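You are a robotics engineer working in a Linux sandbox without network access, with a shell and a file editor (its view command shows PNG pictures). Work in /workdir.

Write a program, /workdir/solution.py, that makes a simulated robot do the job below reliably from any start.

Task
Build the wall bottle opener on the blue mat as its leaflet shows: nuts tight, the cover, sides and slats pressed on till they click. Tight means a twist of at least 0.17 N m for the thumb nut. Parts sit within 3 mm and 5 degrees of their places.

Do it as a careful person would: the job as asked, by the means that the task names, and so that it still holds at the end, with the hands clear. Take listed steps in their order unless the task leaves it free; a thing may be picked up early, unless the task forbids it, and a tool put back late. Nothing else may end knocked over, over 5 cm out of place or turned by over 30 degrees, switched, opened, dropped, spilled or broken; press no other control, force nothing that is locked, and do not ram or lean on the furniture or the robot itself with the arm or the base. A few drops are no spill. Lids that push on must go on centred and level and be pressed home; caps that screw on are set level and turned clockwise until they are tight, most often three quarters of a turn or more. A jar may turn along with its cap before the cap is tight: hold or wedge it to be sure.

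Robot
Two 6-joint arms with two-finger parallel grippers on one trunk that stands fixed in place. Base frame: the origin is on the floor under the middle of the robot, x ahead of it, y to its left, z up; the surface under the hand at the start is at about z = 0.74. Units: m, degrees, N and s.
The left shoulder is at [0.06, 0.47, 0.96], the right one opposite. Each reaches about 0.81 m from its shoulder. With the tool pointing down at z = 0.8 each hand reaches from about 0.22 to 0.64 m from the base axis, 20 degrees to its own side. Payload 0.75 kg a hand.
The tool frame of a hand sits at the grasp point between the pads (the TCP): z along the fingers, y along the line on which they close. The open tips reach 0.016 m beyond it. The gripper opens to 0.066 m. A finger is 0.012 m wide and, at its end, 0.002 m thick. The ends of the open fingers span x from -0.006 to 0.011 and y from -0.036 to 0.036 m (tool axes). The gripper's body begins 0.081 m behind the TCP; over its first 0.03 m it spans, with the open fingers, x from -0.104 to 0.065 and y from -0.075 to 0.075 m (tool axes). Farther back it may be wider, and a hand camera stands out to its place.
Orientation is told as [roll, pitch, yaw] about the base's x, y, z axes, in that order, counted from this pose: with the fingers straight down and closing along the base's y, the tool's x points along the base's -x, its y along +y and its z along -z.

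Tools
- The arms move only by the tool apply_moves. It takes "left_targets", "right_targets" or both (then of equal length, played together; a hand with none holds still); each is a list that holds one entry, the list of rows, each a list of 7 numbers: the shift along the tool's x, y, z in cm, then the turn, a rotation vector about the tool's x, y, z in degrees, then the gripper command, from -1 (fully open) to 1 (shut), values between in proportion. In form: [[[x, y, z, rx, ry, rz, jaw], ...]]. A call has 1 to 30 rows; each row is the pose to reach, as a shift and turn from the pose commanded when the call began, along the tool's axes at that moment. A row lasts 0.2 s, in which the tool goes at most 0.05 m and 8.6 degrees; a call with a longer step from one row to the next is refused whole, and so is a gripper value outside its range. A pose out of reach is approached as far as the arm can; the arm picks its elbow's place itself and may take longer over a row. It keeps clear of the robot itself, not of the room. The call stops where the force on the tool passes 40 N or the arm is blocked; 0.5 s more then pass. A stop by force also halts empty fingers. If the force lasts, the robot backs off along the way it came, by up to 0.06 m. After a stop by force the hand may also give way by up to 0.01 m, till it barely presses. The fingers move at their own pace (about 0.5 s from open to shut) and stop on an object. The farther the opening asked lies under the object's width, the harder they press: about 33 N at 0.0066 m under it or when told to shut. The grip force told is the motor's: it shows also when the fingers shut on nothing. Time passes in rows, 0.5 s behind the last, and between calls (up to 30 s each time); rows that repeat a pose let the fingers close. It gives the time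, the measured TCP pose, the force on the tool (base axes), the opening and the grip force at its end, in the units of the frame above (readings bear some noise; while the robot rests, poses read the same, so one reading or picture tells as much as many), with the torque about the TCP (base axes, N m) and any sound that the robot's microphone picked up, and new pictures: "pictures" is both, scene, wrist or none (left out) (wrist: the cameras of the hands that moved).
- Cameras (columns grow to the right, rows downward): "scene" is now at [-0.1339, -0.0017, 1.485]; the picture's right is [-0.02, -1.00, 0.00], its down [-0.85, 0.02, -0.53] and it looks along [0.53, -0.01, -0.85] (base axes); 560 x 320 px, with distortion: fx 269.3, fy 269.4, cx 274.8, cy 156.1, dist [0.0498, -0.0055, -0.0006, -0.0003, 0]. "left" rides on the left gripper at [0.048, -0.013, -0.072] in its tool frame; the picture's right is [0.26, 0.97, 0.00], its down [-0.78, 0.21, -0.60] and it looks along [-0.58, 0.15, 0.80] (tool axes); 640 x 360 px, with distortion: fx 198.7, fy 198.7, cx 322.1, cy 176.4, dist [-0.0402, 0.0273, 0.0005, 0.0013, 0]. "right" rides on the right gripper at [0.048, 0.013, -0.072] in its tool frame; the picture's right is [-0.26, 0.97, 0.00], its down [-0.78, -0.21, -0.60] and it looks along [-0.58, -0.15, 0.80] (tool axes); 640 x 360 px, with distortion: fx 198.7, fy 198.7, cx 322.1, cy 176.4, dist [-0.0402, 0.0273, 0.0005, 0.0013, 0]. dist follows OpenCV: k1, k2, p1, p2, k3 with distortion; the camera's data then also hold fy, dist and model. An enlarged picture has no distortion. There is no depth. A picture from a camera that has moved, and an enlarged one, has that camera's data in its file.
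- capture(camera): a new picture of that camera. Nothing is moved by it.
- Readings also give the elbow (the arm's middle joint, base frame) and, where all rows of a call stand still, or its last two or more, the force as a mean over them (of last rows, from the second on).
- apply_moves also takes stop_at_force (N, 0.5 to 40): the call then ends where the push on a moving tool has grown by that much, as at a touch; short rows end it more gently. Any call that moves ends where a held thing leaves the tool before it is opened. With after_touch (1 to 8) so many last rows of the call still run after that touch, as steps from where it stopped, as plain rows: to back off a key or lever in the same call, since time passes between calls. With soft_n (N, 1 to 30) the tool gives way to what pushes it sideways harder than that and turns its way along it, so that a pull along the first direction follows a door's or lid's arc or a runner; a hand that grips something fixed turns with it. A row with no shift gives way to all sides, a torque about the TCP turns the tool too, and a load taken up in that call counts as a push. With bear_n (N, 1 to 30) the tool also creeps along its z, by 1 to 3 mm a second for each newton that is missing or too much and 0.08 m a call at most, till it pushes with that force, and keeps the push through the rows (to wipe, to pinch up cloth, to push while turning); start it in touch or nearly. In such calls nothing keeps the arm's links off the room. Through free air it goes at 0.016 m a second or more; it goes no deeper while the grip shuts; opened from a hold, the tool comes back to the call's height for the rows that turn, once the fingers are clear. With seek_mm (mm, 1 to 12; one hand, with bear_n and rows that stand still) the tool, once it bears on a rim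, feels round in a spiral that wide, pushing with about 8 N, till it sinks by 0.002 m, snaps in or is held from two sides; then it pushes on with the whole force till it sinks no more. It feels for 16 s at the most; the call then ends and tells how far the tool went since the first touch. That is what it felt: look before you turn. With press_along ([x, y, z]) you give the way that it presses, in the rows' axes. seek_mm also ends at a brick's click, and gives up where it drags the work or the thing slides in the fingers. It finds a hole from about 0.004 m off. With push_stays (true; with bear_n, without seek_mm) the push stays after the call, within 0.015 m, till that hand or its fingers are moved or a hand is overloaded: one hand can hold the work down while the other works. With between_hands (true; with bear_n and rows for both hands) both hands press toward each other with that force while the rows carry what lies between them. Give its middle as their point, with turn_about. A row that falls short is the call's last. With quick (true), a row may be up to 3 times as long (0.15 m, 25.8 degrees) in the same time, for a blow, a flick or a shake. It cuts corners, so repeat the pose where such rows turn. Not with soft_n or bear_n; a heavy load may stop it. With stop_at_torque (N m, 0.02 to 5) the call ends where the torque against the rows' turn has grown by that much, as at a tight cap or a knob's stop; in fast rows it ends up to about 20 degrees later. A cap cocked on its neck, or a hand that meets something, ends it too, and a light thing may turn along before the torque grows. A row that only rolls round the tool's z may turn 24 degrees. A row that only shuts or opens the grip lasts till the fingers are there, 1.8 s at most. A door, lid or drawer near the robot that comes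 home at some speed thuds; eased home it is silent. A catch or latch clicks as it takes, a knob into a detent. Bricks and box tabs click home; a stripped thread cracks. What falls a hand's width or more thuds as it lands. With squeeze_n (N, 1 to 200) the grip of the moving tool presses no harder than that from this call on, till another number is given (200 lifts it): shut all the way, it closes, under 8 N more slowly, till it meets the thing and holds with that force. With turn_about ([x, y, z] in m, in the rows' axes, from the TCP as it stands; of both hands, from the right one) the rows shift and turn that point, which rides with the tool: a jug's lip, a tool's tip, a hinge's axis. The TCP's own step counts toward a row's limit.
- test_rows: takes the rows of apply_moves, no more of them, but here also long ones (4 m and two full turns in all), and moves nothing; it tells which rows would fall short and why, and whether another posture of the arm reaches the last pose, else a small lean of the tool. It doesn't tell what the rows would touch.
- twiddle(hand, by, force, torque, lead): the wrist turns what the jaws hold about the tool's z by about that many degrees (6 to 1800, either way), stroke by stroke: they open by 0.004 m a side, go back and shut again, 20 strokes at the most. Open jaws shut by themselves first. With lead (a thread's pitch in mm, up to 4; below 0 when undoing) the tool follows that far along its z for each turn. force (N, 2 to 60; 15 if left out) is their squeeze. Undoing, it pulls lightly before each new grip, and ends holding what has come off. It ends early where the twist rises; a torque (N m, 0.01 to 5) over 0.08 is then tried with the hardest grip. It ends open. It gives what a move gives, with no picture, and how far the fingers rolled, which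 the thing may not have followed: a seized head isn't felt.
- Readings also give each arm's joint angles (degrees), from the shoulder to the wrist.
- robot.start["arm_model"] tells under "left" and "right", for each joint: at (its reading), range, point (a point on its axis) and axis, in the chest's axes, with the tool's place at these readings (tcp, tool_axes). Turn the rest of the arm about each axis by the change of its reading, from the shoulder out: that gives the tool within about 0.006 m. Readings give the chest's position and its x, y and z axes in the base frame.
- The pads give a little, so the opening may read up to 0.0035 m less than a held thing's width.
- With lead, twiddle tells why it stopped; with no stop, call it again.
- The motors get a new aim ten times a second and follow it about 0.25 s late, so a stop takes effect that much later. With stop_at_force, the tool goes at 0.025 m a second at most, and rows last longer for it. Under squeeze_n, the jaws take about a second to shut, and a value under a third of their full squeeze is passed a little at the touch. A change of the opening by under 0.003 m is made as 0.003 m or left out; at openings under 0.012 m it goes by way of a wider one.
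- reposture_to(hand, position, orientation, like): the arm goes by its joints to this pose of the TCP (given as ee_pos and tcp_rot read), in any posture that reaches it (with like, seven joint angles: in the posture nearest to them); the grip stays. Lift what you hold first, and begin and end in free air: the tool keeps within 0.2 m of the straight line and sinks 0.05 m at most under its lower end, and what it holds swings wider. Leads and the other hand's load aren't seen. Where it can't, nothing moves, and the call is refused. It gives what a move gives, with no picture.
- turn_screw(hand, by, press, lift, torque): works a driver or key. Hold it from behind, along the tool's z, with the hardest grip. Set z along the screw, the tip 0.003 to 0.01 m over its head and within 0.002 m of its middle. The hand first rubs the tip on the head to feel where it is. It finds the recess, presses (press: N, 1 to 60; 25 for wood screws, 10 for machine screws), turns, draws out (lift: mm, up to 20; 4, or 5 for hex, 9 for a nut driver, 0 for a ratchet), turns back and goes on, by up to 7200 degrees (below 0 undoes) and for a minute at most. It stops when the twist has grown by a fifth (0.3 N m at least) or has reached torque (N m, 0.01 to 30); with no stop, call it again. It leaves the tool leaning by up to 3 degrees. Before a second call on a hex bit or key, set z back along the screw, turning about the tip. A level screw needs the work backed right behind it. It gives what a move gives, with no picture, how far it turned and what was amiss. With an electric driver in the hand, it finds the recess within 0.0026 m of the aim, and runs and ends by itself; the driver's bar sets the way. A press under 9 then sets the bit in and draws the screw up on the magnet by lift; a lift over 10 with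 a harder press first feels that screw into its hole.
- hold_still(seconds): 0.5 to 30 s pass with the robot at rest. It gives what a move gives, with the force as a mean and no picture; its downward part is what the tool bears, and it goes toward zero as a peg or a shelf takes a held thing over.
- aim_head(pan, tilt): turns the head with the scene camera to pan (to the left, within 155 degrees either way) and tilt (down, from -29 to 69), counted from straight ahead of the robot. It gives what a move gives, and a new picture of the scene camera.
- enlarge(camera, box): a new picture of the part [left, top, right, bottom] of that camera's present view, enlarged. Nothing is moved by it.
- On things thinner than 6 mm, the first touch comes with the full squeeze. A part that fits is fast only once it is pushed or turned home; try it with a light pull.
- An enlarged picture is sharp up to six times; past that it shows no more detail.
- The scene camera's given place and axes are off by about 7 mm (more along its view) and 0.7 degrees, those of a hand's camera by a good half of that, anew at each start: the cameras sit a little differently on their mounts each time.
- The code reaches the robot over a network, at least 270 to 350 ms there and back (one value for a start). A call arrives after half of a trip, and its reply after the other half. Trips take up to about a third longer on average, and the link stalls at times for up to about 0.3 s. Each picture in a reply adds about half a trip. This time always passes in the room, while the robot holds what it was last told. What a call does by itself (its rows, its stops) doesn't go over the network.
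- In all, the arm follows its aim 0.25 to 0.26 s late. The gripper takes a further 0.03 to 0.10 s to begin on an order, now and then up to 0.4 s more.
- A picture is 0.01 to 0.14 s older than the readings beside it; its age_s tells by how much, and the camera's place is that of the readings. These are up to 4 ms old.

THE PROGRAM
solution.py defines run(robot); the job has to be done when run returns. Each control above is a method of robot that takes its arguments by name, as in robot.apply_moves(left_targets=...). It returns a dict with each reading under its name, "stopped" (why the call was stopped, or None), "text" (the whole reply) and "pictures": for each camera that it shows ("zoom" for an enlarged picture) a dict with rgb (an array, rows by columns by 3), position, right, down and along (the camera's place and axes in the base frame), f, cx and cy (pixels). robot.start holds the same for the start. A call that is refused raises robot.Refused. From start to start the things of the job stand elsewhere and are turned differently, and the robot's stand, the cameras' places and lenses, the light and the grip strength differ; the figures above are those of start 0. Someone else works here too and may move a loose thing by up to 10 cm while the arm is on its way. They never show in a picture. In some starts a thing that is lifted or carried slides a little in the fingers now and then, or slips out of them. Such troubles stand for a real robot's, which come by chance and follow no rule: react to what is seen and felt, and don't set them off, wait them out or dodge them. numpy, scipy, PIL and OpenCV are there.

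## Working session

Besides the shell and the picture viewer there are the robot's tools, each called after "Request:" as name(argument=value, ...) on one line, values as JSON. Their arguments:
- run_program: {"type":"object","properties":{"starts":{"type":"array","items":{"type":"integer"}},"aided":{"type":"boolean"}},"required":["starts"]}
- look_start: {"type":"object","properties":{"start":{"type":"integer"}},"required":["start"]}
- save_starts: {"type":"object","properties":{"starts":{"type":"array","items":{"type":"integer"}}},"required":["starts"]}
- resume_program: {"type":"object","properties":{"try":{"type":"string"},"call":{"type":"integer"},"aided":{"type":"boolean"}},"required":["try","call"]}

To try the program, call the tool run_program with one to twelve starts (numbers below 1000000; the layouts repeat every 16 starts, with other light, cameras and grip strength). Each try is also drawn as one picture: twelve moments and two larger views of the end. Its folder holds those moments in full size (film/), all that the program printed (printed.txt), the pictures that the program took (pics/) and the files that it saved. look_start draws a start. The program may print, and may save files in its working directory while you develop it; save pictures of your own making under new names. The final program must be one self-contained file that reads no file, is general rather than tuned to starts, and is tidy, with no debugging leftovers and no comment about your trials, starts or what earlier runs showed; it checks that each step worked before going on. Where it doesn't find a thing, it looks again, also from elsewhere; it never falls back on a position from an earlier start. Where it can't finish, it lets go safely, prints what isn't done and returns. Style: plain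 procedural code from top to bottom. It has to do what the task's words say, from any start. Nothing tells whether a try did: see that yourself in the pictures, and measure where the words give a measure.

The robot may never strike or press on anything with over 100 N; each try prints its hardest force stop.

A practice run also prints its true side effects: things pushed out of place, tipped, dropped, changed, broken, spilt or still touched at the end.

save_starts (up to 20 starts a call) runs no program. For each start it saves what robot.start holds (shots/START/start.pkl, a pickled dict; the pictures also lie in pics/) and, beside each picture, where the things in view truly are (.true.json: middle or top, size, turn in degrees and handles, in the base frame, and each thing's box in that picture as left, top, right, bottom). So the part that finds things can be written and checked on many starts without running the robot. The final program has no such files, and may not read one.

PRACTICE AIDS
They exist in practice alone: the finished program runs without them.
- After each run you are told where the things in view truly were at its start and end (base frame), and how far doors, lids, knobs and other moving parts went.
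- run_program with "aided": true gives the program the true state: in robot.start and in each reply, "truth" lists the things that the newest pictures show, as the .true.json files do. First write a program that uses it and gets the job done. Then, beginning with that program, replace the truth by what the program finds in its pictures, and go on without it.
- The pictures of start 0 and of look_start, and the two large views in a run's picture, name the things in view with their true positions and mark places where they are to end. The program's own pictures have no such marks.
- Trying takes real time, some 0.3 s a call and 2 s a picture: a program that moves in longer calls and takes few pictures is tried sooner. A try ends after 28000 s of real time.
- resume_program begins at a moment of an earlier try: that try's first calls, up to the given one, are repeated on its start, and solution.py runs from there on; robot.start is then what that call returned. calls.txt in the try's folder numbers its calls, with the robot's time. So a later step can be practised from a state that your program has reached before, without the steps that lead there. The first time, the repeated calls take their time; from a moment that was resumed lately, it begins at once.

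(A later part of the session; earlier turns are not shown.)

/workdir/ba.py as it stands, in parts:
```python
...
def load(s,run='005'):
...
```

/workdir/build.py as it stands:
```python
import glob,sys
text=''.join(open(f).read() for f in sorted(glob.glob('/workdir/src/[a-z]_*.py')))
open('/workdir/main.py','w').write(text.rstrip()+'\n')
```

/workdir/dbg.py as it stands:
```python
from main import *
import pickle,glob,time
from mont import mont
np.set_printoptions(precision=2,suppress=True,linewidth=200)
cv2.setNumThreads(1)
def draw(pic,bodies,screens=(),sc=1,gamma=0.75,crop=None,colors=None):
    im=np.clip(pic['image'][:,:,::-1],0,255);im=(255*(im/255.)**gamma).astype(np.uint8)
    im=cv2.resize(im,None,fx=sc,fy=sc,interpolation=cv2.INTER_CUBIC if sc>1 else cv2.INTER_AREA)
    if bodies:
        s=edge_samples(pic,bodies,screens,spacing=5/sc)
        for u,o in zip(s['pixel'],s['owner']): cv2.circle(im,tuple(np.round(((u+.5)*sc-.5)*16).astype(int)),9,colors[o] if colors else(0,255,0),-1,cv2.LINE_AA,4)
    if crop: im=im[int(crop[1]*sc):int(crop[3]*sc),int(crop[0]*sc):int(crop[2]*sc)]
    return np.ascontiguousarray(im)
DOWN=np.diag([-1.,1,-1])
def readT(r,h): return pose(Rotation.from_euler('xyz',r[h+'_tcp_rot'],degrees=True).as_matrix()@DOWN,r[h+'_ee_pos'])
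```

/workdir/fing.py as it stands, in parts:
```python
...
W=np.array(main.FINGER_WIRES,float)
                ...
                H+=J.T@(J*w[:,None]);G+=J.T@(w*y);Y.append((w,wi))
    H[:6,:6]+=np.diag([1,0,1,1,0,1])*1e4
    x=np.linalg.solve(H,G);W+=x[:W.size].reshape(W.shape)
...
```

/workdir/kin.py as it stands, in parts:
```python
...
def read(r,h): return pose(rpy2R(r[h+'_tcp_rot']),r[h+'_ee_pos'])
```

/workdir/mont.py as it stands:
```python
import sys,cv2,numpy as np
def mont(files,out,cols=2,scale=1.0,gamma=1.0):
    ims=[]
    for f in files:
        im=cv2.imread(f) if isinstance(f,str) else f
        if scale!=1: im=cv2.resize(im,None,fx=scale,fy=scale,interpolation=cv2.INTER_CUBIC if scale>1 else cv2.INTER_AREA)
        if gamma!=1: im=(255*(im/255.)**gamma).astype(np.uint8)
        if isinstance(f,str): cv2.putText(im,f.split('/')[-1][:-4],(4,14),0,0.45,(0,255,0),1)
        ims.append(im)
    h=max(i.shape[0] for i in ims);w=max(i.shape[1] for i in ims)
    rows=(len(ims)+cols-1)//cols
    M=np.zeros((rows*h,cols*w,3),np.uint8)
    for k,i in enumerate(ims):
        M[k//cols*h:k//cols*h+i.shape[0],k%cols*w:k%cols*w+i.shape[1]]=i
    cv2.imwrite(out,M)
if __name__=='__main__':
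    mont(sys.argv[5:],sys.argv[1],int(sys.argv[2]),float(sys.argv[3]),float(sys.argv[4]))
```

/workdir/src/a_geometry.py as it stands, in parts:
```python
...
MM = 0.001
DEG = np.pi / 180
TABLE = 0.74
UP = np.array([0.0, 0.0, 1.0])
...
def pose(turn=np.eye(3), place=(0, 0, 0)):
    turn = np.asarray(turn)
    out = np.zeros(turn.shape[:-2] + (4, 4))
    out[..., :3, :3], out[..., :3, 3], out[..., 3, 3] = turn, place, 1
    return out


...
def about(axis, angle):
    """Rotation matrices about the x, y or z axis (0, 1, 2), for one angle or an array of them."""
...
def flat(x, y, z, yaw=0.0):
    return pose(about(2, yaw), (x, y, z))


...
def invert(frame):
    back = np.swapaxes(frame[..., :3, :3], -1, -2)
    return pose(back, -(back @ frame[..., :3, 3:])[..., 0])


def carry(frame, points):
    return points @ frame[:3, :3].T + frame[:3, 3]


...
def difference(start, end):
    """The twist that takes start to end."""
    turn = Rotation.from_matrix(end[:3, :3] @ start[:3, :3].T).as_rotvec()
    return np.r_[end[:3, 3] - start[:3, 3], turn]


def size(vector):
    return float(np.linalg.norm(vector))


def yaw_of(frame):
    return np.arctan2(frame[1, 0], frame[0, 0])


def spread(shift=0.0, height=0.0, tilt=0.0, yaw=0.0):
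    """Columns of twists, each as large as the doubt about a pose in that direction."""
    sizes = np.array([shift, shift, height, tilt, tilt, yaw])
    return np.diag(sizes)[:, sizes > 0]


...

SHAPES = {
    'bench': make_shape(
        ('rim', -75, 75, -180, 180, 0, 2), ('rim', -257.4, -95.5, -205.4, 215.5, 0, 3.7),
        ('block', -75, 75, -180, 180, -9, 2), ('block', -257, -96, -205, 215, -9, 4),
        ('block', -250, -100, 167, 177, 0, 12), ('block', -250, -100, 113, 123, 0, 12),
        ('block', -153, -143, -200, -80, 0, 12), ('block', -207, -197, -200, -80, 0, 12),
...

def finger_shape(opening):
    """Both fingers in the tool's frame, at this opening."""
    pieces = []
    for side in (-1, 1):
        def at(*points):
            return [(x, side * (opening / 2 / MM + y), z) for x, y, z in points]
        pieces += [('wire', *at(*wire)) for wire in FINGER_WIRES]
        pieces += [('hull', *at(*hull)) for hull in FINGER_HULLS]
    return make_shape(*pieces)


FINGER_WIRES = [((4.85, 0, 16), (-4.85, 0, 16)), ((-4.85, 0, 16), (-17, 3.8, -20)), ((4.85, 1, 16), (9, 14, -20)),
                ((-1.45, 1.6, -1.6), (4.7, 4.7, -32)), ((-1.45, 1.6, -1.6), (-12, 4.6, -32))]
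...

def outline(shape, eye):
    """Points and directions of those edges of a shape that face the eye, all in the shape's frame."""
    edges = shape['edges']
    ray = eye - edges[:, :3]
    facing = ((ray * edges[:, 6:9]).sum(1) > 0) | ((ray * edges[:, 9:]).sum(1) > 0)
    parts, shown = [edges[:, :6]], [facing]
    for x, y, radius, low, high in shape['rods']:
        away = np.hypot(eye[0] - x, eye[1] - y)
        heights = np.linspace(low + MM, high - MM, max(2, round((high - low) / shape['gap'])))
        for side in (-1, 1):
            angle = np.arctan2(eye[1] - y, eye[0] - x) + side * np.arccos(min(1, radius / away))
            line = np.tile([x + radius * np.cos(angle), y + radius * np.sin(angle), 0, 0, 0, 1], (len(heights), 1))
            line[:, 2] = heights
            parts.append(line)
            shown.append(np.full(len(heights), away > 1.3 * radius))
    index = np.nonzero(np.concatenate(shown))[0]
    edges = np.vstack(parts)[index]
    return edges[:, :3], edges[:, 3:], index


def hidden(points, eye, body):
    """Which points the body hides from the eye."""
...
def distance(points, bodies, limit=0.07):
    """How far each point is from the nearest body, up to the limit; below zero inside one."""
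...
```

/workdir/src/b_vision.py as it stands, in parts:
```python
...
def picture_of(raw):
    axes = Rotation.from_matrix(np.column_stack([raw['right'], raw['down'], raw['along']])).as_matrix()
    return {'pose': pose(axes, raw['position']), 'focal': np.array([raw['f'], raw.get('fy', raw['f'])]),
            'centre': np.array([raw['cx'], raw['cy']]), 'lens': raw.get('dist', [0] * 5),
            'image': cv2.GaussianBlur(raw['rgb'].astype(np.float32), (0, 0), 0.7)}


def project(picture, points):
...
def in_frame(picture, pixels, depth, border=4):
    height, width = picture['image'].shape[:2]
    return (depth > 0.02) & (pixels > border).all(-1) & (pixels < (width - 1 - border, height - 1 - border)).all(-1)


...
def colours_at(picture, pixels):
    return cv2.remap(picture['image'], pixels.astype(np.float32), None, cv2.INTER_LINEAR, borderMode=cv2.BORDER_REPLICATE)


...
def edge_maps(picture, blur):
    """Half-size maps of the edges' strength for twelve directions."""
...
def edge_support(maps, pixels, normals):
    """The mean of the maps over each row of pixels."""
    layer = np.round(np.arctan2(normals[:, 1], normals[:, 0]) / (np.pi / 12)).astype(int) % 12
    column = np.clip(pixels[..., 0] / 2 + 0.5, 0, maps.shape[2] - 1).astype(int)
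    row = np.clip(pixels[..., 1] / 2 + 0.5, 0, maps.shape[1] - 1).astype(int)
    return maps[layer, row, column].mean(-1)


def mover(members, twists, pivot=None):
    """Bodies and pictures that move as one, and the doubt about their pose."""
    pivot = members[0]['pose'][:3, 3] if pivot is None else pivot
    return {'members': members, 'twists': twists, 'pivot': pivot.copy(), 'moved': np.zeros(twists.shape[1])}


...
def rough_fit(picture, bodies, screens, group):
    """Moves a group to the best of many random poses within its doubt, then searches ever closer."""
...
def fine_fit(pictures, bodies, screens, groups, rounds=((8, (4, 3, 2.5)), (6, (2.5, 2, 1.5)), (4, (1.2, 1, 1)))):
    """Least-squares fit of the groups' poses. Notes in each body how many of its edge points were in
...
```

View /workdir/v/a.png

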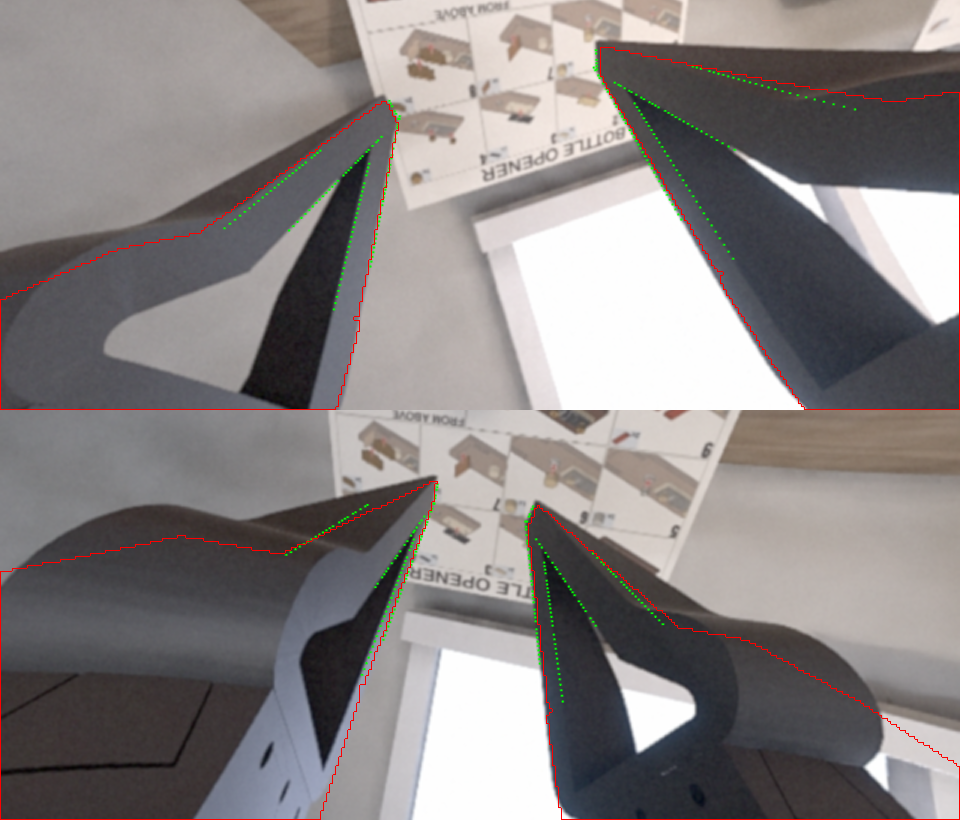

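```bash
cd /workdir; python3 - <<'E'
import re
s=open('src/a_geometry.py').read()
a=s.index('FINGER_WIRES = [');b=s.index('def outline')
s=s[:a]+'''FINGER_WIRES = [((4.85, 0, 16), (-4.85, 0, 16)), ((-4.4, 0, 15), (-17, 3.6, -20)), ((4.85, 1.5, 15), (11.9, 16, -20)),
                ((-0.3, 2.1, -3), (5, 4.7, -30)), ((-1.1, 2, -3), (-10.6, 4.6, -30))]
FINGER_HULLS = [[(x, y, z) for x, z, inner, outer in ((5, 16, 0, 2), (-5, 16, 0, 2), (15.5, -38, 5.7, 24), (-24, -38, 5.7, 24))
                 for y in (inner, outer)],
                [(x, y, z) for y in (6, 27) for x, z in ((15, -38), (23, -50), (24, -58), (22, -66), (28, -85), (-28, -85), (-24, -38))]]


'''+s[b:]
open('src/a_geometry.py','w').write(s)
s=open('fing.py').read()
s=s.replace("H[:6,:6]+=np.diag([1,0,1,1,0,1])*1e4","H[:6,:6]+=np.diag([1,0,1,1,0,1])*1e5;H[np.arange(2,W.size,3),np.arange(2,W.size,3)]+=1e6")
open('fing.py','w').write(s)
E
python3 build.py; python3 fing.py | tail -8
```

```text
6 [np.float64(0.9), np.float64(0.87), np.float64(0.77), np.float64(0.83), np.float64(0.83)]
7 [np.float64(0.9), np.float64(0.87), np.float64(0.78), np.float64(0.84), np.float64(0.84)]
[[  4.85  -0.08  16.    -4.85  -0.15  16.  ]
 [ -4.99   0.02  15.   -17.68   3.54 -20.  ]
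 [  5.16   3.37  15.    12.26  18.35 -20.  ]
 [ -0.89   2.1   -3.     4.62   4.74 -30.  ]
 [ -1.6    1.96  -3.   -11.17   4.65 -30.  ]]
{'right': array([ 7.09,  3.5 , -3.84, -2.53, -3.49, -4.67]), 'left': array([ 1.31,  0.41,  0.09,  0.52,  0.24, -3.46])}
```

View /workdir/v/a.png

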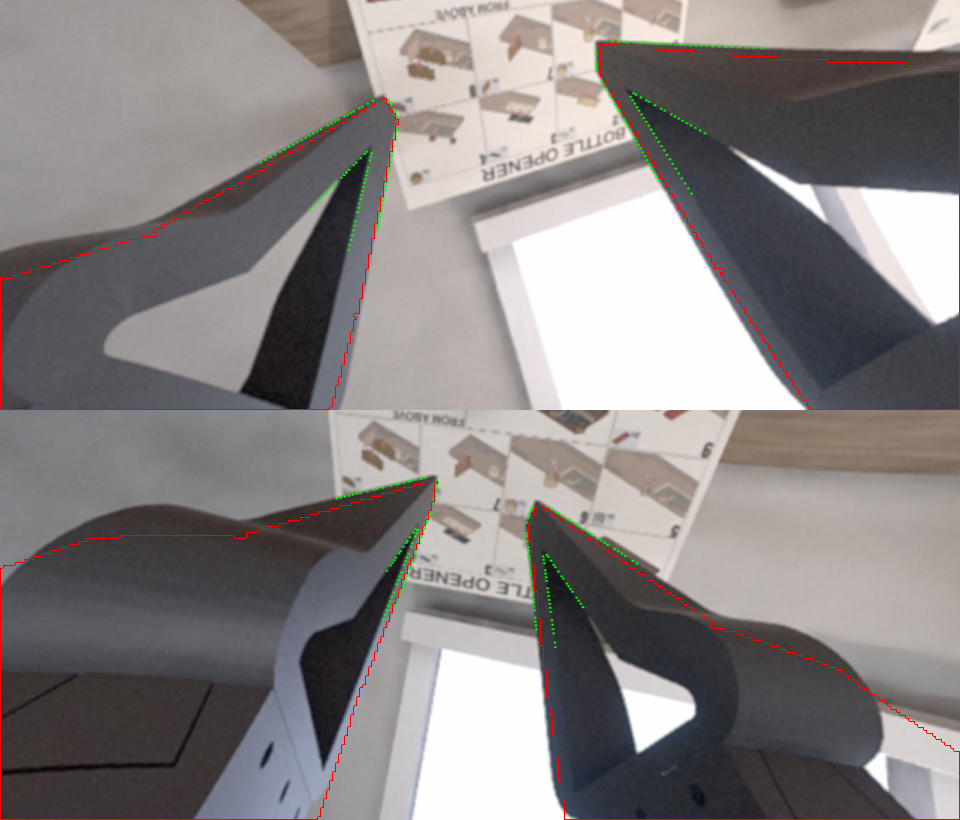

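```bash
cd /workdir; python3 - <<'E'
s=open('src/a_geometry.py').read()
a=s.index('FINGER_WIRES = [');b=s.index('def outline')
s=s[:a]+s[b:]
a=s.index('def finger_shape')
s=s[:a].rstrip()+'''

# One finger in the tool's frame, with y counted from its gripping face.
FINGER_WIRES = [((4.85, -0.1, 16), (-4.85, -0.1, 16)), ((-5, 0, 15), (-17.7, 3.5, -20)), ((5.15, 3.4, 15), (12.3, 18.4, -20)),
                ((-0.9, 2.1, -3), (4.6, 4.7, -30)), ((-1.6, 2, -3), (-11.2, 4.7, -30))]
FINGER_HULLS = [[(x, y, z) for x, z, inner, outer in ((5, 16, 0, 3), (-5, 16, 0, 3), (16.2, -38, 5.6, 26.3), (-24.4, -38, 5.6, 26.3))
                 for y in (inner, outer)],
                [(x, y, z) for y in (6, 31) for x, z in ((16, -39), (25, -51), (26.5, -58), (24, -66), (28, -85), (-28, -85), (-25, -39))]]


'''+s[a:]
open('src/a_geometry.py','w').write(s)
E
python3 build.py; cat > col.py <<'E'
from dbg import *
NAMES={'back board':'board','pale plinth':'plinth','cast opener':'opener','crate bottom':'bottom','magnet slug':'slug','crate side':'side','crate slat':'slat','thumb nut':'nut','magnet cover':'cover'}
def truth_bodies(tr):
    out=[]
    for t in tr:
        if t['name'] in NAMES:
            k=NAMES[t['name']];out.append({'kind':k,'shape':SHAPES[k],'pose':flat(*t['centre'][:2],t['centre'][2]-SHAPES[k]['middle'][2],t['yaw']*DEG)})
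    return out
if __name__=='__main__':
  R={}
  for s in(2,4,9,10,12,15):
    L=pickle.load(open(f'runs/007_start{s}/log.pkl','rb'));Z=[picture_of(e['pictures']['zoom']) for e in L if e['tag']=='survey']
    if s==2:print([(z['centre'],z['pose'][:3,2]) for z in Z[:2]])
    B=truth_bodies([e for e in L if e['tag']=='head'][0]['truth']);c=[b for b in B if b['kind']=='bottom'][0]['pose']
    bench={'kind':'bench','shape':SHAPES['bench'],'pose':flat(c[0,3]+.122,c[1,3],TABLE)}
    m=mover(Z,spread(.008,.008,.012,.012));rough_fit(Z[4],B+[bench],[],m);fine_fit(Z,B+[bench],[],[m])
    def col(T,P):
        P=carry(T,np.array(P)*MM);o=[]
        for z in Z:
            uv,d=project(z,P);ok=in_frame(z,uv,d)
            if ok.any():o.append(colours_at(z,uv[ok][None])[0])
        return np.median(np.vstack(o),0)
    g=np.array([(x,y,0) for x in range(-280,140,10) for y in range(-260,240,10)]);ref=col(bench['pose'],g)
    R.setdefault('ref',[]).append(ref)
    def feat(c):
        l=np.log((c+8)/(ref+8));return [l.mean(),l[0]-l[1],l[1]-l[2]]
    R.setdefault('mat',[]).append(feat(col(bench['pose'],[(-70,y,2) for y in range(-170,170,10)])))
    for b in B:
        k=b['kind'];top={'board':20,'opener':5,'side':52.5}.get(k,b['shape']['corners'][:,2].max()/MM);h=b['shape']['corners'][:,:2].max(0)/MM*0.6
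        R.setdefault(k,[]).append(feat(col(b['pose'],[(x*h[0],y*h[1],top) for x in(-1,-.7,.7,1) for y in(-1,-.6,.6,1)])))
        if k in('nut','slug','cover','side','bottom'):
            r=b['shape']['corners'][:,1].max()/MM;T=flat(*b['pose'][:3,3])
            R.setdefault(k+' face',[]).append(feat(col(T,[(-r*np.cos(a),r*np.sin(a),top-z) for a in(-.7,-.3,0,.3,.7) for z in(4,7,10)])))
  for k,v in R.items():print(k.ljust(12),' | '.join(' '.join('%5.2f'%x for x in a) for a in v[::1+(len(v)>7)]))
E
python3 col.py
```

```text
[(array([60.1, 37.5]), array([ 0.64,  0.03, -0.77])), (array([318.2,  48.3]), array([ 0.64,  0.03, -0.77]))]
ref          110.47 85.23 82.13 | 115.31 89.83 90.20 | 85.35 62.94 52.84 | 87.56 62.14 53.45 | 103.80 78.12 70.44 | 100.09 82.41 72.84
mat          -0.32 -0.29 -0.39 | -0.91  0.07  0.08 | -0.20 -0.38 -0.45 | -0.13 -0.38 -0.43 | -0.03 -0.39 -0.43 | -0.18 -0.39 -0.42
board         0.13 -0.02 -0.09 |  0.06  0.00 -0.02 | -0.02  0.03  0.02 | -0.10  0.05  0.08 | -0.06  0.04  0.06 | -0.06  0.06  0.04
plinth        0.90 -0.19  0.00 |  0.91 -0.23  0.00 |  0.99 -0.20 -0.03 |  0.90 -0.14  0.02 |  0.86 -0.16  0.06 |  0.83 -0.14  0.01
opener        0.16 -0.19 -0.17 | -0.11 -0.24 -0.18 | -0.30 -0.27 -0.22 | -0.36 -0.21 -0.18 | -0.17 -0.22 -0.11 | -0.29 -0.23 -0.23
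bottom        0.63  0.03  0.09 |  0.57  0.03  0.14 |  0.47  0.03  0.12 |  0.61  0.03  0.15 |  0.48  0.04  0.21 |  0.56  0.04  0.11
bottom face  -0.28  0.24  0.46 | -0.14  0.21  0.44 | -0.04  0.11  0.21 |  0.06  0.14  0.27 |  0.04  0.12  0.27 |  0.17  0.09  0.21
slug          0.04 -0.15 -0.06 |  0.25 -0.22 -0.11 |  0.26 -0.24 -0.14 |  0.39 -0.20 -0.10 |  0.57 -0.27 -0.18 |  0.73 -0.29 -0.22
slug face    -0.73  0.05  0.18 | -0.14 -0.05  0.06 | -0.33 -0.10  0.03 | -0.01 -0.06  0.07 | -0.18 -0.07  0.05 | -0.11 -0.07  0.06
side          0.59 -0.01  0.19 |  0.60 -0.06  0.24 |  0.53 -0.09  0.26 |  0.65 -0.03  0.24 |  0.56 -0.03  0.33 |  0.59 -0.03  0.21
side face    -0.09  0.14  0.55 | -0.02  0.07  0.50 |  0.28  0.00  0.36 |  0.34  0.02  0.40 |  0.29  0.03  0.45 |  0.41 -0.02  0.36
slat          0.22  0.45  0.04 |  0.25  0.46  0.10 |  0.10  0.53  0.13 |  0.25  0.52  0.16 |  0.09  0.55  0.22 |  0.13  0.52  0.12
nut           0.92 -0.21 -0.01 |  0.46 -0.03  0.36 |  0.28 -0.03  0.33 |  0.79 -0.06  0.30 |  0.50 -0.08  0.34 |  0.40 -0.05  0.37
nut face     -0.58  0.20  0.75 | -0.70  0.22  0.66 | -0.61  0.16  0.70 | -0.64  0.21  0.74 | -0.57  0.17  0.61 | -0.63  0.18  0.66
cover         0.22 -0.04  0.19 |  0.56 -0.13  0.08 |  0.61 -0.15  0.04 |  0.60 -0.14  0.08 |  0.69 -0.15  0.07 |  0.66 -0.16  0.05
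cover face   -0.02 -0.03  0.22 |  0.06 -0.07  0.21 |  0.37 -0.13  0.04 |  0.42 -0.11  0.09 |  0.47 -0.11  0.11 |  0.44 -0.14  0.07
```

```bash
cd /workdir; cat > src/c_find.py <<'E'
# ---------------------------------------------------------------- finding things

# Lit and shaded tone of each part against the table's: log brightness, red over green, green over blue.
TONES = {
    'plinth': ((0.9, -0.17, 0.0), (0.5, -0.1, 0.1)), 'opener': ((-0.1, -0.23, -0.18), (-0.7, -0.2, -0.15)),
    'bottom': ((0.55, 0.03, 0.13), (-0.1, 0.18, 0.36)), 'side': ((0.58, -0.04, 0.25), (0.0, 0.1, 0.5)),
    'slat': ((0.2, 0.5, 0.12), (-0.3, 0.6, 0.25)), 'nut': ((0.6, -0.06, 0.3), (-0.6, 0.19, 0.69)),
    'slug': ((0.6, -0.26, -0.16), (-0.4, -0.08, 0.05)), 'cover': ((0.62, -0.15, 0.06), (0.05, -0.07, 0.19))}
# The turn about its own z after which a part looks and fits the same.
SYMMETRY = {'board': 360, 'plinth': 180, 'opener': 360, 'bottom': 180, 'side': 180, 'slat': 180,
            'nut': 15, 'slug': 15, 'cover': 15}
ROUND = ('nut', 'slug', 'cover')
# How a part may lie after a fall: turned about its own x by so many degrees.
TIPPED = {'nut': (90, 180), 'slug': (90,), 'cover': (90, 180), 'bottom': (90,), 'side': (90,)}
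# The part of the table that is searched, from the mat's middle.
AREA = np.array([[-0.30, -0.28], [0.18, 0.32]])


def grid(low, high, step):
    x, y = np.meshgrid(np.arange(low[0], high[0], step), np.arange(low[1], high[1], step), indexing='ij')
    return np.stack([x, y, 0 * x], -1)


def find_mat(picture):
    """The mat's rough pose: the rectangle of its size that holds the most blue."""
    step = 0.004
    points = grid((0.2, -0.5), (0.9, 0.6), step) + UP * TABLE
    colour = np.log(colours_at(picture, project(picture, points)[0]) + 8)
    blue = colour[..., 2] - colour[..., 0]
    blue = np.clip((blue - np.median(blue) - 0.3) / 0.3, 0, 1)
    best = (0.03, None)
    for yaw in np.arange(-20, 21, 4) * DEG:
        offset = np.abs(grid((-0.24, -0.24), (0.241, 0.241), step) @ about(2, yaw))
        outside = np.maximum(offset[..., 0] - 0.075, offset[..., 1] - 0.18)
        kernel = np.select([outside < -0.02, outside < 0, outside < 0.03], [0.6, 1, -1]) / 1100
        merit = cv2.filter2D(blue, -1, kernel, borderType=cv2.BORDER_CONSTANT)
        if merit.max() > best[0]:
            best = (merit.max(), flat(*points.reshape(-1, 3)[merit.argmax()], yaw))
    return best[1]


def joined(tiles):
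    """One picture out of several enlarged ones of the same view."""
    def inner(picture):
        return np.array([[picture['focal'][0], 0, picture['centre'][0]],
                         [0, picture['focal'][1], picture['centre'][1]], [0, 0, 1]])
    whole = dict(tiles[0])
    sizes = [np.array(tile['image'].shape[1::-1]) for tile in tiles]
    maps = [inner(whole) @ whole['pose'][:3, :3].T @ tile['pose'][:3, :3] @ np.linalg.inv(inner(tile)) for tile in tiles]
    corners = np.vstack([cv2.perspectiveTransform(np.array([[(0.0, 0.0), span]]), warp)[0] for span, warp in zip(sizes, maps)])
    low = np.ceil(corners.min(0))
    span = tuple((corners.max(0) - low - 1).astype(int))
    total, weight = 0, 1e-9
    for tile, warp in zip(tiles, maps):
        warp = np.array([[1, 0, -low[0]], [0, 1, -low[1]], [0, 0, 1]]) @ warp
        fade = np.outer(*[np.bartlett(n) + 0.01 for n in tile['image'].shape[:2]]).astype(np.float32)
        fade = cv2.warpPerspective(fade, warp, span)[..., None]
        total = total + fade * cv2.warpPerspective(tile['image'], warp, span, borderMode=cv2.BORDER_REPLICATE)
        weight = weight + fade
    whole.update(image=(total / weight).astype(np.float32), centre=whole['centre'] - low)
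    return whole


def tone_match(job, picture, kind, pixels):
    """From 0 to 1: how well the colour at each pixel suits this kind of part."""
    if 'table tone' not in picture:
        places, depth = project(picture, carry(job['bench']['pose'], grid((-0.28, -0.26), (0.14, 0.24), 0.01)))
        places = places[in_frame(picture, places, depth)]
        picture['table tone'] = np.median(colours_at(picture, places[None])[0], axis=0) if len(places) else 90.0
    rows = np.resize(pixels, (len(pixels) // 1000 + 1, 1000, 2))
    level = np.log((colours_at(picture, rows).reshape(-1, 3)[:len(pixels)] + 8) / (picture['table tone'] + 8))
    leeway = (0.3, 0.08, 0.1)
    tone = np.column_stack([level.mean(1), -np.diff(level)]) / leeway
    lit, shaded = np.array(TONES[kind]) / leeway
    share = np.clip((tone - lit) @ (shaded - lit) / size(shaded - lit) ** 2, 0, 1)
    return np.exp(-0.5 * ((tone - lit - np.outer(share, shaded - lit)) ** 2).sum(1))


def colour_match(job, picture, body, screens):
    corners = body['shape']['corners']
    mix = np.random.default_rng(0).dirichlet(np.full(len(corners), 2.5 / len(corners)), 60)
    points = carry(body['pose'], mix @ corners)
    pixels, depth = project(picture, points)
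    shown = in_frame(picture, pixels, depth)
    for screen in screens:
        shown &= ~hidden(points, picture['pose'][:3, 3], screen)
    return tone_match(job, picture, body['kind'], pixels[shown]).mean() if shown.sum() > 3 else 0.0


def resting_height(job, kind, points, tipped=0):
    """The height of what a part rests on when its middle is over these points."""
    reach = 0.45 * SHAPES[kind]['radius']
    if kind == 'board':
        return np.full(points.shape[:-1], TABLE + 0.002)
    height = np.full(points.shape[:-1], TABLE)
    for body, count in ((job['bench'], None), (job['board'], 1)):
        local = carry(invert(body['pose']), points)[..., :2]
        for _, low, high in body['shape']['solids'][:count]:
            over = ((local > low[:2] - reach) & (local < high[:2] + reach)).all(-1)
            height = np.where(over, np.maximum(height, body['pose'][2, 3] + high[2]), height)
    if kind in ('side', 'bottom') and not tipped:
        in_rack = np.abs(height - TABLE - RACK_TOP) < 0.001
        height = np.where(in_rack, height - SLOT_DEPTH, height)
    return height


def lying(kind, tipped):
    """The pose of a part that rests with its middle over the origin."""
    turn = about(0, tipped * DEG)
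    middle = turn @ SHAPES[kind]['middle']
    return pose(turn, (-middle[0], -middle[1], -(SHAPES[kind]['corners'] @ turn.T)[:, 2].min()))


def likely_poses(job, picture, kind, tipped, screens, count):
    """The places and turns at which the picture's edges look most like the part."""
    shape, rest = SHAPES[kind], lying(kind, tipped)
    step = max(0.0025, shape['radius'] / 26)
    area = ((-0.13, -0.13), (0.13, 0.13)) if kind == 'board' else AREA
    places = carry(job['bench']['pose'], grid(*area, step).reshape(-1, 3))
    places[:, 2] = resting_height(job, kind, places, tipped)
    middles = places + carry(rest, shape['middle'])
    pixels, depth = project(picture, middles)
    keep = in_frame(picture, pixels, depth)
    if kind != 'board':
        upper = project(picture, places + 1.7 * carry(rest, shape['middle']))[0]
        keep &= np.maximum(tone_match(job, picture, kind, pixels), tone_match(job, picture, kind, upper)) > 0.15
        keep &= distance(middles, screens, 0.01) > 0.002
    if not keep.any():
        return []
    places, pixels = places[keep], pixels[keep]
    maps = edge_maps(picture, 0.7 * step * picture['focal'][0] / np.median(depth[keep]))
    yaws = [0] if kind in ROUND and tipped != 90 else np.arange(0, 360 if tipped else SYMMETRY[kind], 4 if step > 0.003 else 6)
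    merit = np.zeros((len(places), len(yaws)))
    cells = np.unique(places[:, :2] // (0.1 * np.median(depth[keep])), axis=0, return_inverse=True)[1].ravel()
    for cell in range(cells.max() + 1):
        inside = np.nonzero(cells == cell)[0]
        anchor = inside[len(inside) // 2]
        for column, yaw in enumerate(yaws):
            frame = flat(*places[anchor], yaw * DEG) @ rest
            points, along, _ = outline(shape, carry(invert(frame), picture['pose'][:3, 3]))
            some = slice(0, None, len(points) // 70 + 1)
            template = project(picture, carry(frame, points[some]))[0]
            tangent = project(picture, carry(frame, points[some] + 1e-4 * along[some]))[0] - template
            merit[inside, column] = edge_support(maps, pixels[inside, None] + template - pixels[anchor], tangent[:, ::-1] * (1, -1))
    found = []
    while len(found) < count and merit.max() > 0:
        row, column = np.unravel_index(merit.argmax(), merit.shape)
        found += [flat(*places[row], (yaws[column] + flip) * DEG) @ rest for flip in range(0, SYMMETRY[kind], 180)]
        merit[np.linalg.norm(places[:, :2] - places[row, :2], axis=1) < 3 * step] = 0
    return found


def search(job, picture, kind, screens, tipped=0):
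    """The body of this kind that fits the picture best, apart from those that are known; or None."""
    best = None
    for frame in likely_poses(job, picture, kind, tipped, screens, 12 if kind in ROUND else 6):
        body = {'kind': kind, 'shape': SHAPES[kind], 'pose': frame}
        fine_fit([picture], [body], screens, [mover([body], spread(0.004, 0.001, 0, 3 * DEG))])
        others = [screen for screen in screens if screen is not job['bench']]
        inner = carry(body['pose'], 0.7 * body['shape']['corners'] + 0.3 * body['shape']['middle'])
        if body['seen'] < 10 or distance(inner, others, 0.01).min() < 0:
            continue
        colour = 0.6 if kind == 'board' else colour_match(job, picture, body, screens)
        body['merit'] = body['match'] * min(1, 0.4 + colour) * body['seen'] / (body['seen'] + 3)
        if body['merit'] > 0.42 and (best is None or body['merit'] > best['merit']):
            best = body
    return best


E
python3 - <<'E'
s=open('/workdir/src/a_geometry.py').read()
s=s.replace("SHAPES = {","RACK_TOP, SLOT_DEPTH = 0.018, 0.0115\nSHAPES = {")
open('/workdir/src/a_geometry.py','w').write(s)
E
python3 build.py; cat > t_find.py <<'E'
from col import *
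import sys
ims=[]
for s in(2,4,9,10,12,15):
    L=pickle.load(open(f'runs/007_start{s}/log.pkl','rb'));t0=time.time()
    head=[e for e in L if e['tag']=='head'][0];B=truth_bodies(head['truth'])
    job={'bench':{'shape':SHAPES['bench'],'pose':find_mat(picture_of(head['pictures']['scene']))}}
    p=joined([picture_of(e['pictures']['zoom']) for e in L if e['tag']=='survey'])
    b=job['bench'];m=mover([b],spread(.008,0,0,3*DEG));c=mover([p],spread(.006,.008,.01,.01));rough_fit(p,[b],[],m);fine_fit([p],[b],[],[m,c])
    job['board']=search(job,p,'board',[]);K=[b,job['board']]
    fine_fit([p],K,[],[m,c,mover([K[1]],spread(.004,0,0,.02))])
    out=[]
    for k in('side','side','bottom','plinth','opener','slat','slat','cover','nut','nut','slug'):
        f=search(job,p,k,K)
        if f is None:out.append(k+' MISSING');continue
        K.append(f);nx=search(job,p,k,K) if len(sys.argv)>1 and sum(x.get('kind')==k for x in K)==sum(x==k for x in('side','side','bottom','plinth','opener','slat','slat','cover','nut','nut','slug')) else None
        t=min([x for x in B if x['kind']==k] or [f],key=lambda x:size(x['pose'][:3,3]-f['pose'][:3,3]));tb=[x for x in B if x['kind']=='board'][0]
        d=difference(invert(tb['pose'])@t['pose'],invert(K[1]['pose'])@f['pose']);per=SYMMETRY[k]
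        out.append('%s %.2f%s e%.1f/%.0f'%(k,f['merit'],'(%.2f)'%nx['merit'] if nx else '',size(d[:3])*1e3,0 if k in ROUND else (d[5]/DEG+per/2)%per-per/2))
    print(s,'%.1fs'%(time.time()-t0),p['image'].shape,'bench %.2f board %.2f'%(b['match'],K[1]['merit']),b['pose'][:2,3]*1e3,'; '.join(out))
    ims.append(draw(p,K,sc=0.6))
mont(ims[:4],'v/a.png',2)
E
python3 t_find.py x
```

```text
Traceback (most recent call last):
  File "/workdir/t_find.py", line 11, in <module>
    fine_fit([p],K,[],[m,c,mover([K[1]],spread(.004,0,0,.02))])
                           ~~~~~^^^^^^^^^^^^^^^^^^^^^^^^^^^^^
  File "/workdir/main.py", line 357, in mover
    pivot = members[0]['pose'][:3, 3] if pivot is None else pivot
            ~~~~~~~~~~^^^^^^^^
TypeError: 'NoneType' object is not subscriptable
```

```bash
cd /workdir; cat > t1.py <<'E'
from col import *
s=2
L=pickle.load(open(f'runs/007_start{s}/log.pkl','rb'))
head=[e for e in L if e['tag']=='head'][0];B=truth_bodies(head['truth'])
job={'bench':{'shape':SHAPES['bench'],'pose':find_mat(picture_of(head['pictures']['scene']))}}
p=joined([picture_of(e['pictures']['zoom']) for e in L if e['tag']=='survey'])
b=job['bench'];print(b['pose'][:3,3],yaw_of(b['pose'])/DEG);m=mover([b],spread(.008,0,0,3*DEG));c=mover([p],spread(.006,.008,.01,.01));rough_fit(p,[b],[],m);print(fine_fit([p],[b],[],[m,c]),b['pose'][:3,3],yaw_of(b['pose'])/DEG,c['moved'])
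job['board']=None
K=[b]
try:
  for f in likely_poses(job,p,'board',0,[],6):
    body={'shape':SHAPES['board'],'pose':f};print(f[:3,3],yaw_of(f)/DEG,fine_fit([p],[body],[],[mover([body],spread(0.004,0.001,0,3*DEG))]));K.append(body)
except Exception as e:print(e)
cv2.imwrite('v/a.png',draw(p,K[:2],sc=0.9))
E
python3 t1.py
```

```text
[0.27 0.42 0.74] 0.0
(np.float64(0.587166046782734), 70) [0.27 0.43 0.74] -0.6023484000266913 [ 0.17 -1.04 -0.32 -1.47 -0.02 -0.77]
[0.38 0.41 0.74] -87.99999999999999 (np.float64(0.2510016537663037), 362)
[0.38 0.41 0.74] 92.00000000000001 (np.float64(0.31652590022607785), 260)
[0.39 0.3  0.74] 92.0 (np.float64(0.2538521661807273), 443)
[0.39 0.3  0.74] -87.99999999999999 (np.float64(0.23894253905183466), 475)
[0.39 0.39 0.74] -91.99999999999999 (np.float64(0.2608147490765538), 379)
[0.39 0.39 0.74] 88.00000000000001 (np.float64(0.3218926048829337), 303)
```

View /workdir/v/a.png

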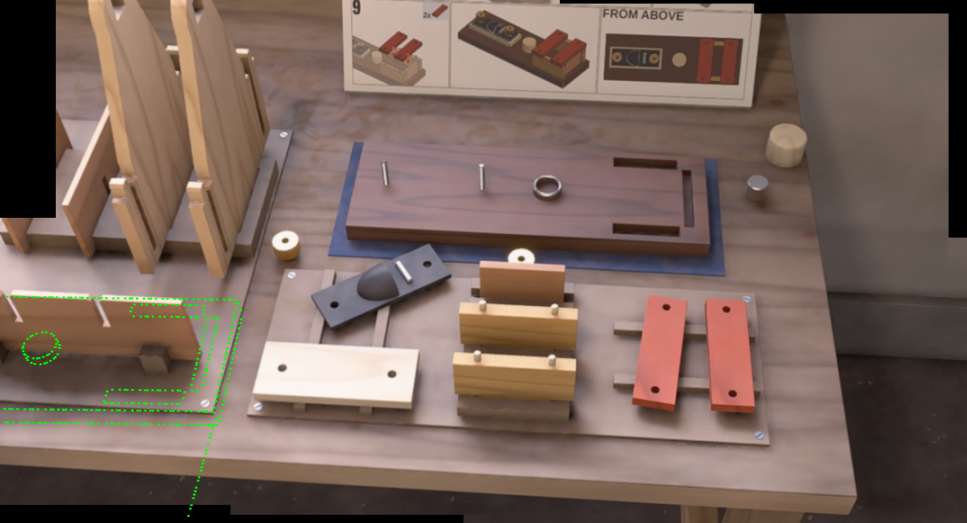

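```bash
cd /workdir; python3 - <<'E'
s=open('src/c_find.py').read()
s=s.replace("""    blue = np.clip((blue - np.median(blue) - 0.3) / 0.3, 0, 1)
""","""    blue = np.clip((cv2.morphologyEx(blue, cv2.MORPH_TOPHAT, np.ones((21, 21))) - 0.25) / 0.4, 0, 1)
""").replace("[0.6, 1, -1]) / 1100","[0, 1, -1]) / 1100").replace("best = (0.03, None)","best = (0.1, None)")
s=s.replace("    return best[1]\n","    return best[1]\n")
open('src/c_find.py','w').write(s)
E
python3 build.py; cat > t1.py <<'E'
from col import *
import main,inspect
src=inspect.getsource(main.find_mat).replace('return best[1]','return best,blue');exec(src)
ims=[]
for s in list(range(16))+[102,104,109,110,112,115]:
    if s<100: r=pickle.load(open(f'shots/{s}/start.pkl','rb'))
    else: r=[e for e in pickle.load(open(f'runs/007_start{s-100}/log.pkl','rb')) if e['tag']=='head'][0]
    (m,T),b=find_mat(picture_of(r['pictures']['scene']));print(s,'%.2f'%m,T if T is None else (T[:2,3]*1e3).round(),T if T is None else round(yaw_of(T)/DEG),end=' | ')
E
python3 t1.py; echo; python3 t_find.py x
```

```text
0 0.37 [272. 420.] 0 | 1 0.39 [532. 144.] 0 | 2 0.29 [472.  36.] 0 | 3 0.35 [532.  40.] 0 | 4 0.20 [608. -20.] 0 | 5 0.28 [456. 156.] 0 | 6 0.31 [412.  68.] 0 | 7 0.28 [448. 116.] 0 | 8 0.29 [272.  76.] 0 | 9 0.27 [464. 120.] 0 | 10 0.39 [532.  56.] 0 | 11 0.37 [400. 156.] 0 | 12 0.44 [556. -72.] 0 | 13 0.32 [396.  64.] 0 | 14 0.37 [272. 420.] 0 | 15 0.35 [532.  -8.] 0 | 102 0.25 [468.  36.] 0 | 104 0.21 [612. -20.] 0 | 109 0.25 [588.  92.] 0 | 110 0.40 [540.  56.] 0 | 112 0.45 [556. -68.] 0 | 115 0.39 [536.  -8.] 0 | Traceback (most recent call last):
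  File "/workdir/t_find.py", line 11, in <module>
    fine_fit([p],K,[],[m,c,mover([K[1]],spread(.004,0,0,.02))])
                           ~~~~~^^^^^^^^^^^^^^^^^^^^^^^^^^^^^
  File "/workdir/main.py", line 357, in mover
    pivot = members[0]['pose'][:3, 3] if pivot is None else pivot
            ~~~~~~~~~~^^^^^^^^
TypeError: 'NoneType' object is not subscriptable
```

```bash
cd /workdir; cat > t1.py <<'E'
from col import *
ims=[]
for s in (102,104,109,0,8,15):
    if s<100: r=pickle.load(open(f'shots/{s}/start.pkl','rb'))
    else: r=[e for e in pickle.load(open(f'runs/007_start{s-100}/log.pkl','rb')) if e['tag']=='head'][0]
    p=picture_of(r['pictures']['scene']);pts=grid((0.2,-0.5),(0.9,0.6),.004)+UP*TABLE
    c=colours_at(p,project(p,pts)[0]);l=np.log(c+8);b=l[...,2]-l[...,0];b-=np.median(b)
    ims.append(np.hstack([c[::-1,::-1,::-1].astype(np.uint8),cv2.applyColorMap(np.clip(b[::-1,::-1]*255,0,255).astype(np.uint8),cv2.COLORMAP_JET)]))
mont(ims,'v/a.png',2,1.1)
E
python3 t1.py
```

```text
(no output)
```

View /workdir/v/a.png

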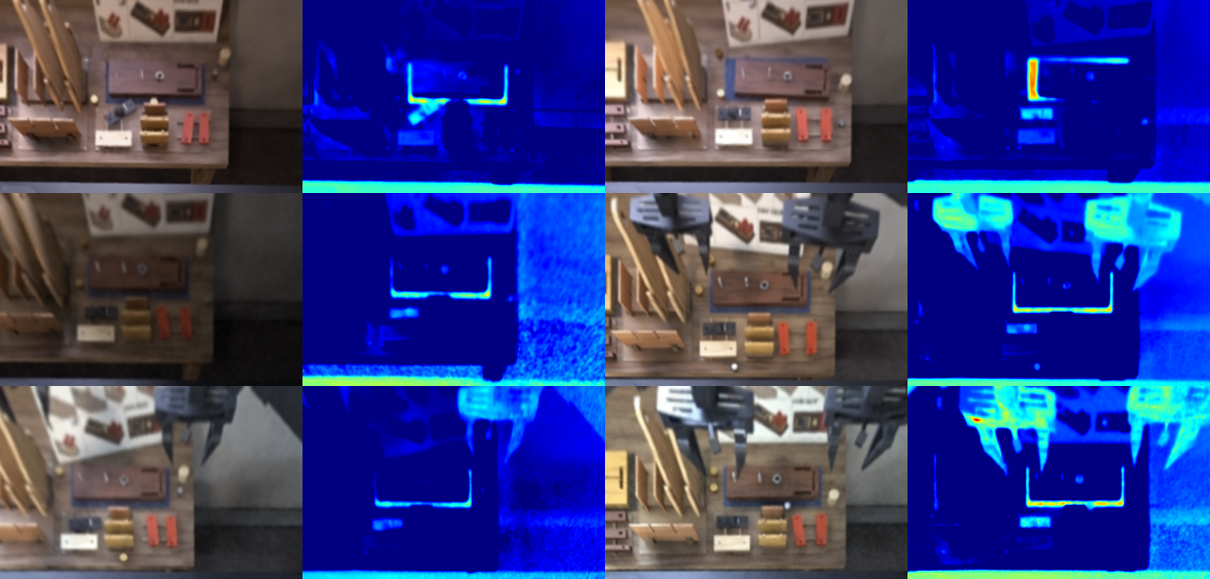

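```bash
cd /workdir; python3 - <<'E'
s=open('src/c_find.py').read()
s=s.replace("grid((0.2, -0.5), (0.9, 0.6), step)","grid((0.3, -0.5), (0.9, 0.6), step)").replace("- 0.25) / 0.4, 0, 1)","- 0.3) / 0.4, 0, 1)")
s=s.replace("""        kernel = np.select([outside < -0.02, outside < 0, outside < 0.03], [0, 1, -1]) / 1100
""","""        kernel = np.select([outside < -0.02, outside < 0, outside < 0.03], [0.6, 1, -0.7]) / 1100
""").replace("        offset = np.abs(grid((-0.24, -0.24), (0.241, 0.241), step) @ about(2, yaw))\n","        offset = grid((-0.24, -0.24), (0.241, 0.241), step) @ about(2, yaw)\n")
s=s.replace("np.maximum(offset[..., 0] - 0.075, offset[..., 1] - 0.18)","(np.abs(offset[..., :2]) - (0.075, 0.18)).max(-1)")
s=s.replace("        merit = cv2.filter2D(blue","        kernel[(offset[..., 0] > 0.045) & (outside < 0)] *= 0.5\n        merit = cv2.filter2D(blue")
open('src/c_find.py','w').write(s)
E
python3 build.py; cat > t1.py <<'E'
from col import *
import main,inspect
src=inspect.getsource(main.find_mat).replace('return best[1]','return best,blue');exec(src)
for s in list(range(16))+[102,104,109,110,112,115]:
    if s<100: r=pickle.load(open(f'shots/{s}/start.pkl','rb'))
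    else: r=[e for e in pickle.load(open(f'runs/007_start{s-100}/log.pkl','rb')) if e['tag']=='head'][0]
    (m,T),b=find_mat(picture_of(r['pictures']['scene']));print(s,'%.2f'%m,T if T is None else (T[:2,3]*1e3).round(),T if T is None else round(yaw_of(T)/DEG),end=' | ')
E
python3 t1.py; echo; sed -i 's/spread(.008,0,0,3\*DEG)/spread(.012,0,0,3*DEG)/' t_find.py; python3 t_find.py x
```

```text
0 0.41 [532.  36.] 0 | 1 0.44 [532. 144.] 0 | 2 0.48 [532. 420.] -4 | 3 0.32 [532.  40.] 0 | 4 0.37 [536. 368.] 0 | 5 0.25 [472. 148.] -8 | 6 0.35 [424.  36.] 4 | 7 0.29 [464. 108.] -8 | 8 0.23 [528. 164.] 0 | 9 0.31 [492. 108.] -12 | 10 0.50 [532.  56.] 0 | 11 0.39 [524. 132.] 0 | 12 0.73 [552. -72.] 0 | 13 0.27 [520.  44.] 0 | 14 0.45 [460. 476.] -4 | 15 0.35 [532.  -8.] 0 | 102 0.37 [532. 420.] -4 | 104 0.31 [540. 376.] -4 | 109 0.28 [492. 104.] -12 | 110 0.49 [536.  56.] 0 | 112 0.73 [556. -68.] 0 | 115 0.39 [536.  -8.] 0 | Traceback (most recent call last):
  File "/workdir/t_find.py", line 11, in <module>
    fine_fit([p],K,[],[m,c,mover([K[1]],spread(.004,0,0,.02))])
                           ~~~~~^^^^^^^^^^^^^^^^^^^^^^^^^^^^^
  File "/workdir/main.py", line 357, in mover
    pivot = members[0]['pose'][:3, 3] if pivot is None else pivot
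            ~~~~~~~~~~^^^^^^^^
TypeError: 'NoneType' object is not subscriptable
```

```bash
cd /workdir; python3 - <<'E'
s=open('src/c_find.py').read()
a=s.index('def find_mat');b=s.index('def joined')
s=s[:a]+'''def find_mat(picture):
    """The mat's rough pose: the rectangle of its size that is blue inside its rim and not outside it."""
    step = 0.003
    points = grid((0.2, -0.55), (0.95, 0.65), step) + UP * TABLE
    pixels, depth = project(picture, points)
    shown = in_frame(picture, pixels, depth)
    colour = np.log(colours_at(picture, pixels) + 8)
    colour -= np.median(colour[shown], axis=0)
    blue = np.minimum((colour[..., 2] - colour[..., 0]) / 0.8, (colour[..., 2] - colour[..., 1]) / 0.43)
    blue = np.clip((blue - 0.35) / 0.35, 0, 1) * shown
    best = (0.15, None)
    for yaw in np.arange(-24, 25, 3) * DEG:
        offset = grid((-0.24, -0.24), (0.241, 0.241), step) @ about(2, yaw)
        outside = (np.abs(offset[..., :2]) - (0.075, 0.18)).max(-1)
        kernel = np.select([outside < -0.012, outside < 0, outside < 0.015], [0, 1, -1.2])
        merit = cv2.filter2D(blue, -1, kernel / (kernel > 0).sum(), borderType=cv2.BORDER_CONSTANT)
        if merit.max() > best[0]:
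            best = (merit.max(), flat(*points.reshape(-1, 3)[merit.argmax()], yaw))
    return best[1]


'''+s[b:]
open('src/c_find.py','w').write(s)
E
python3 build.py; cat > t1.py <<'E'
from col import *
import main,inspect
src=inspect.getsource(main.find_mat).replace('return best[1]','return best,blue');exec(src)
for s in (2,4,9,10,12,15):
    L=pickle.load(open(f'runs/007_start{s}/log.pkl','rb'));p=joined([picture_of(e['pictures']['zoom']) for e in L if e['tag']=='survey'])
    (m,T),b=find_mat(p);print(s,'%.2f'%m,T if T is None else (T[:2,3]*1e3).round(),T if T is None else round(yaw_of(T)/DEG),end=' | ')
E
python3 t1.py; echo; python3 - <<'E'
s=open('/workdir/t_find.py').read()
s=s.replace("""    job={'bench':{'shape':SHAPES['bench'],'pose':find_mat(picture_of(head['pictures']['scene']))}}
    p=joined([picture_of(e['pictures']['zoom']) for e in L if e['tag']=='survey'])
""","""    p=joined([picture_of(e['pictures']['zoom']) for e in L if e['tag']=='survey'])
    job={'bench':{'shape':SHAPES['bench'],'pose':find_mat(p)}}
""")
open('/workdir/t_find.py','w').write(s)
E
python3 t_find.py x
```

```text
2 0.44 [593.  32.] 0 | 4 0.45 [611. -19.] 0 | 9 0.43 [590.  92.] 0 | 10 0.50 [542.  53.] 0 | 12 0.46 [557. -70.] 0 | 15 0.55 [536. -10.] 0 | 
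2 8.9s (581, 1074, 3) bench 0.64 board 0.85 [594.23  29.52] side 0.87 e1.3/-0; side 0.88 e1.3/-0; bottom 0.43(0.62) e367.7/-69; plinth 0.91(0.48) e1.5/-0; opener 0.74 e1.5/-0; slat 0.87 e1.4/-0; slat 0.92 e1.4/-0; cover 0.84 e1.4/0; nut 0.66 e0.8/0; nut MISSING; slug 0.54 e1.6/0
4 8.0s (592, 1090, 3) bench 0.66 board 0.72 [599.04 -15.32] side 0.77 e6.3/-0; side MISSING; bottom 0.78 e7.3/-0; plinth 0.78 e7.4/-0; opener 0.71 e8.4/-0; slat 0.85 e4.7/-0; slat 0.83 e4.9/-0; cover 0.85 e6.3/0; nut 0.83 e11.2/0; nut 0.58 e9.7/0; slug 0.57(0.44) e5.8/0
9 6.8s (539, 989, 3) bench 0.55 board 0.73 [589.4   81.49] side 0.83 e3.9/0; side MISSING; bottom 0.81(0.49) e4.1/0; plinth 0.89 e4.2/-0; opener 0.72 e3.7/-1; slat 0.84 e3.4/-1; slat 0.79 e3.3/-1; cover 0.80 e5.2/0; nut 0.83 e3.6/0; nut 0.77 e3.4/0; slug 0.62 e3.3/0
10 6.2s (598, 1091, 3) bench 0.67 board 0.83 [541.35  42.17] side 0.85 e3.2/0; side MISSING; bottom MISSING; plinth 0.89 e3.1/0; opener 0.83 e2.9/0; slat 0.91 e3.4/1; slat 0.81 e4.0/0; cover 0.80 e4.4/0; nut 0.85 e3.0/0; nut 0.85 e2.7/0; slug 0.63(0.43) e3.6/0
12 7.3s (565, 1032, 3) bench 0.55 board 0.59 [563.66 -71.48] side 0.53 e298.1/-71; side 0.51 e419.5/-78; bottom 0.88(0.51) e4.4/-1; plinth 0.95 e5.7/-1; opener 0.73 e4.9/-0; slat 0.89 e3.9/-1; slat 0.89 e4.0/-1; cover 0.84 e3.3/0; nut 0.84 e5.8/0; nut 0.77(0.44) e6.5/0; slug 0.59(0.43) e4.1/0
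15 7.5s (640, 1170, 3) bench 0.27 board 0.80 [544.68 -14.66] side 0.49 e296.1/-66; side MISSING; bottom 0.87 e3.4/-0; plinth 0.87 e1.2/-0; opener 0.74 e2.2/0; slat 0.85 e3.4/-0; slat 0.81 e2.7/-1; cover 0.79 e4.2/0; nut 0.85 e4.0/0; nut 0.81 e4.2/0; slug 0.59 e8.1/0
```

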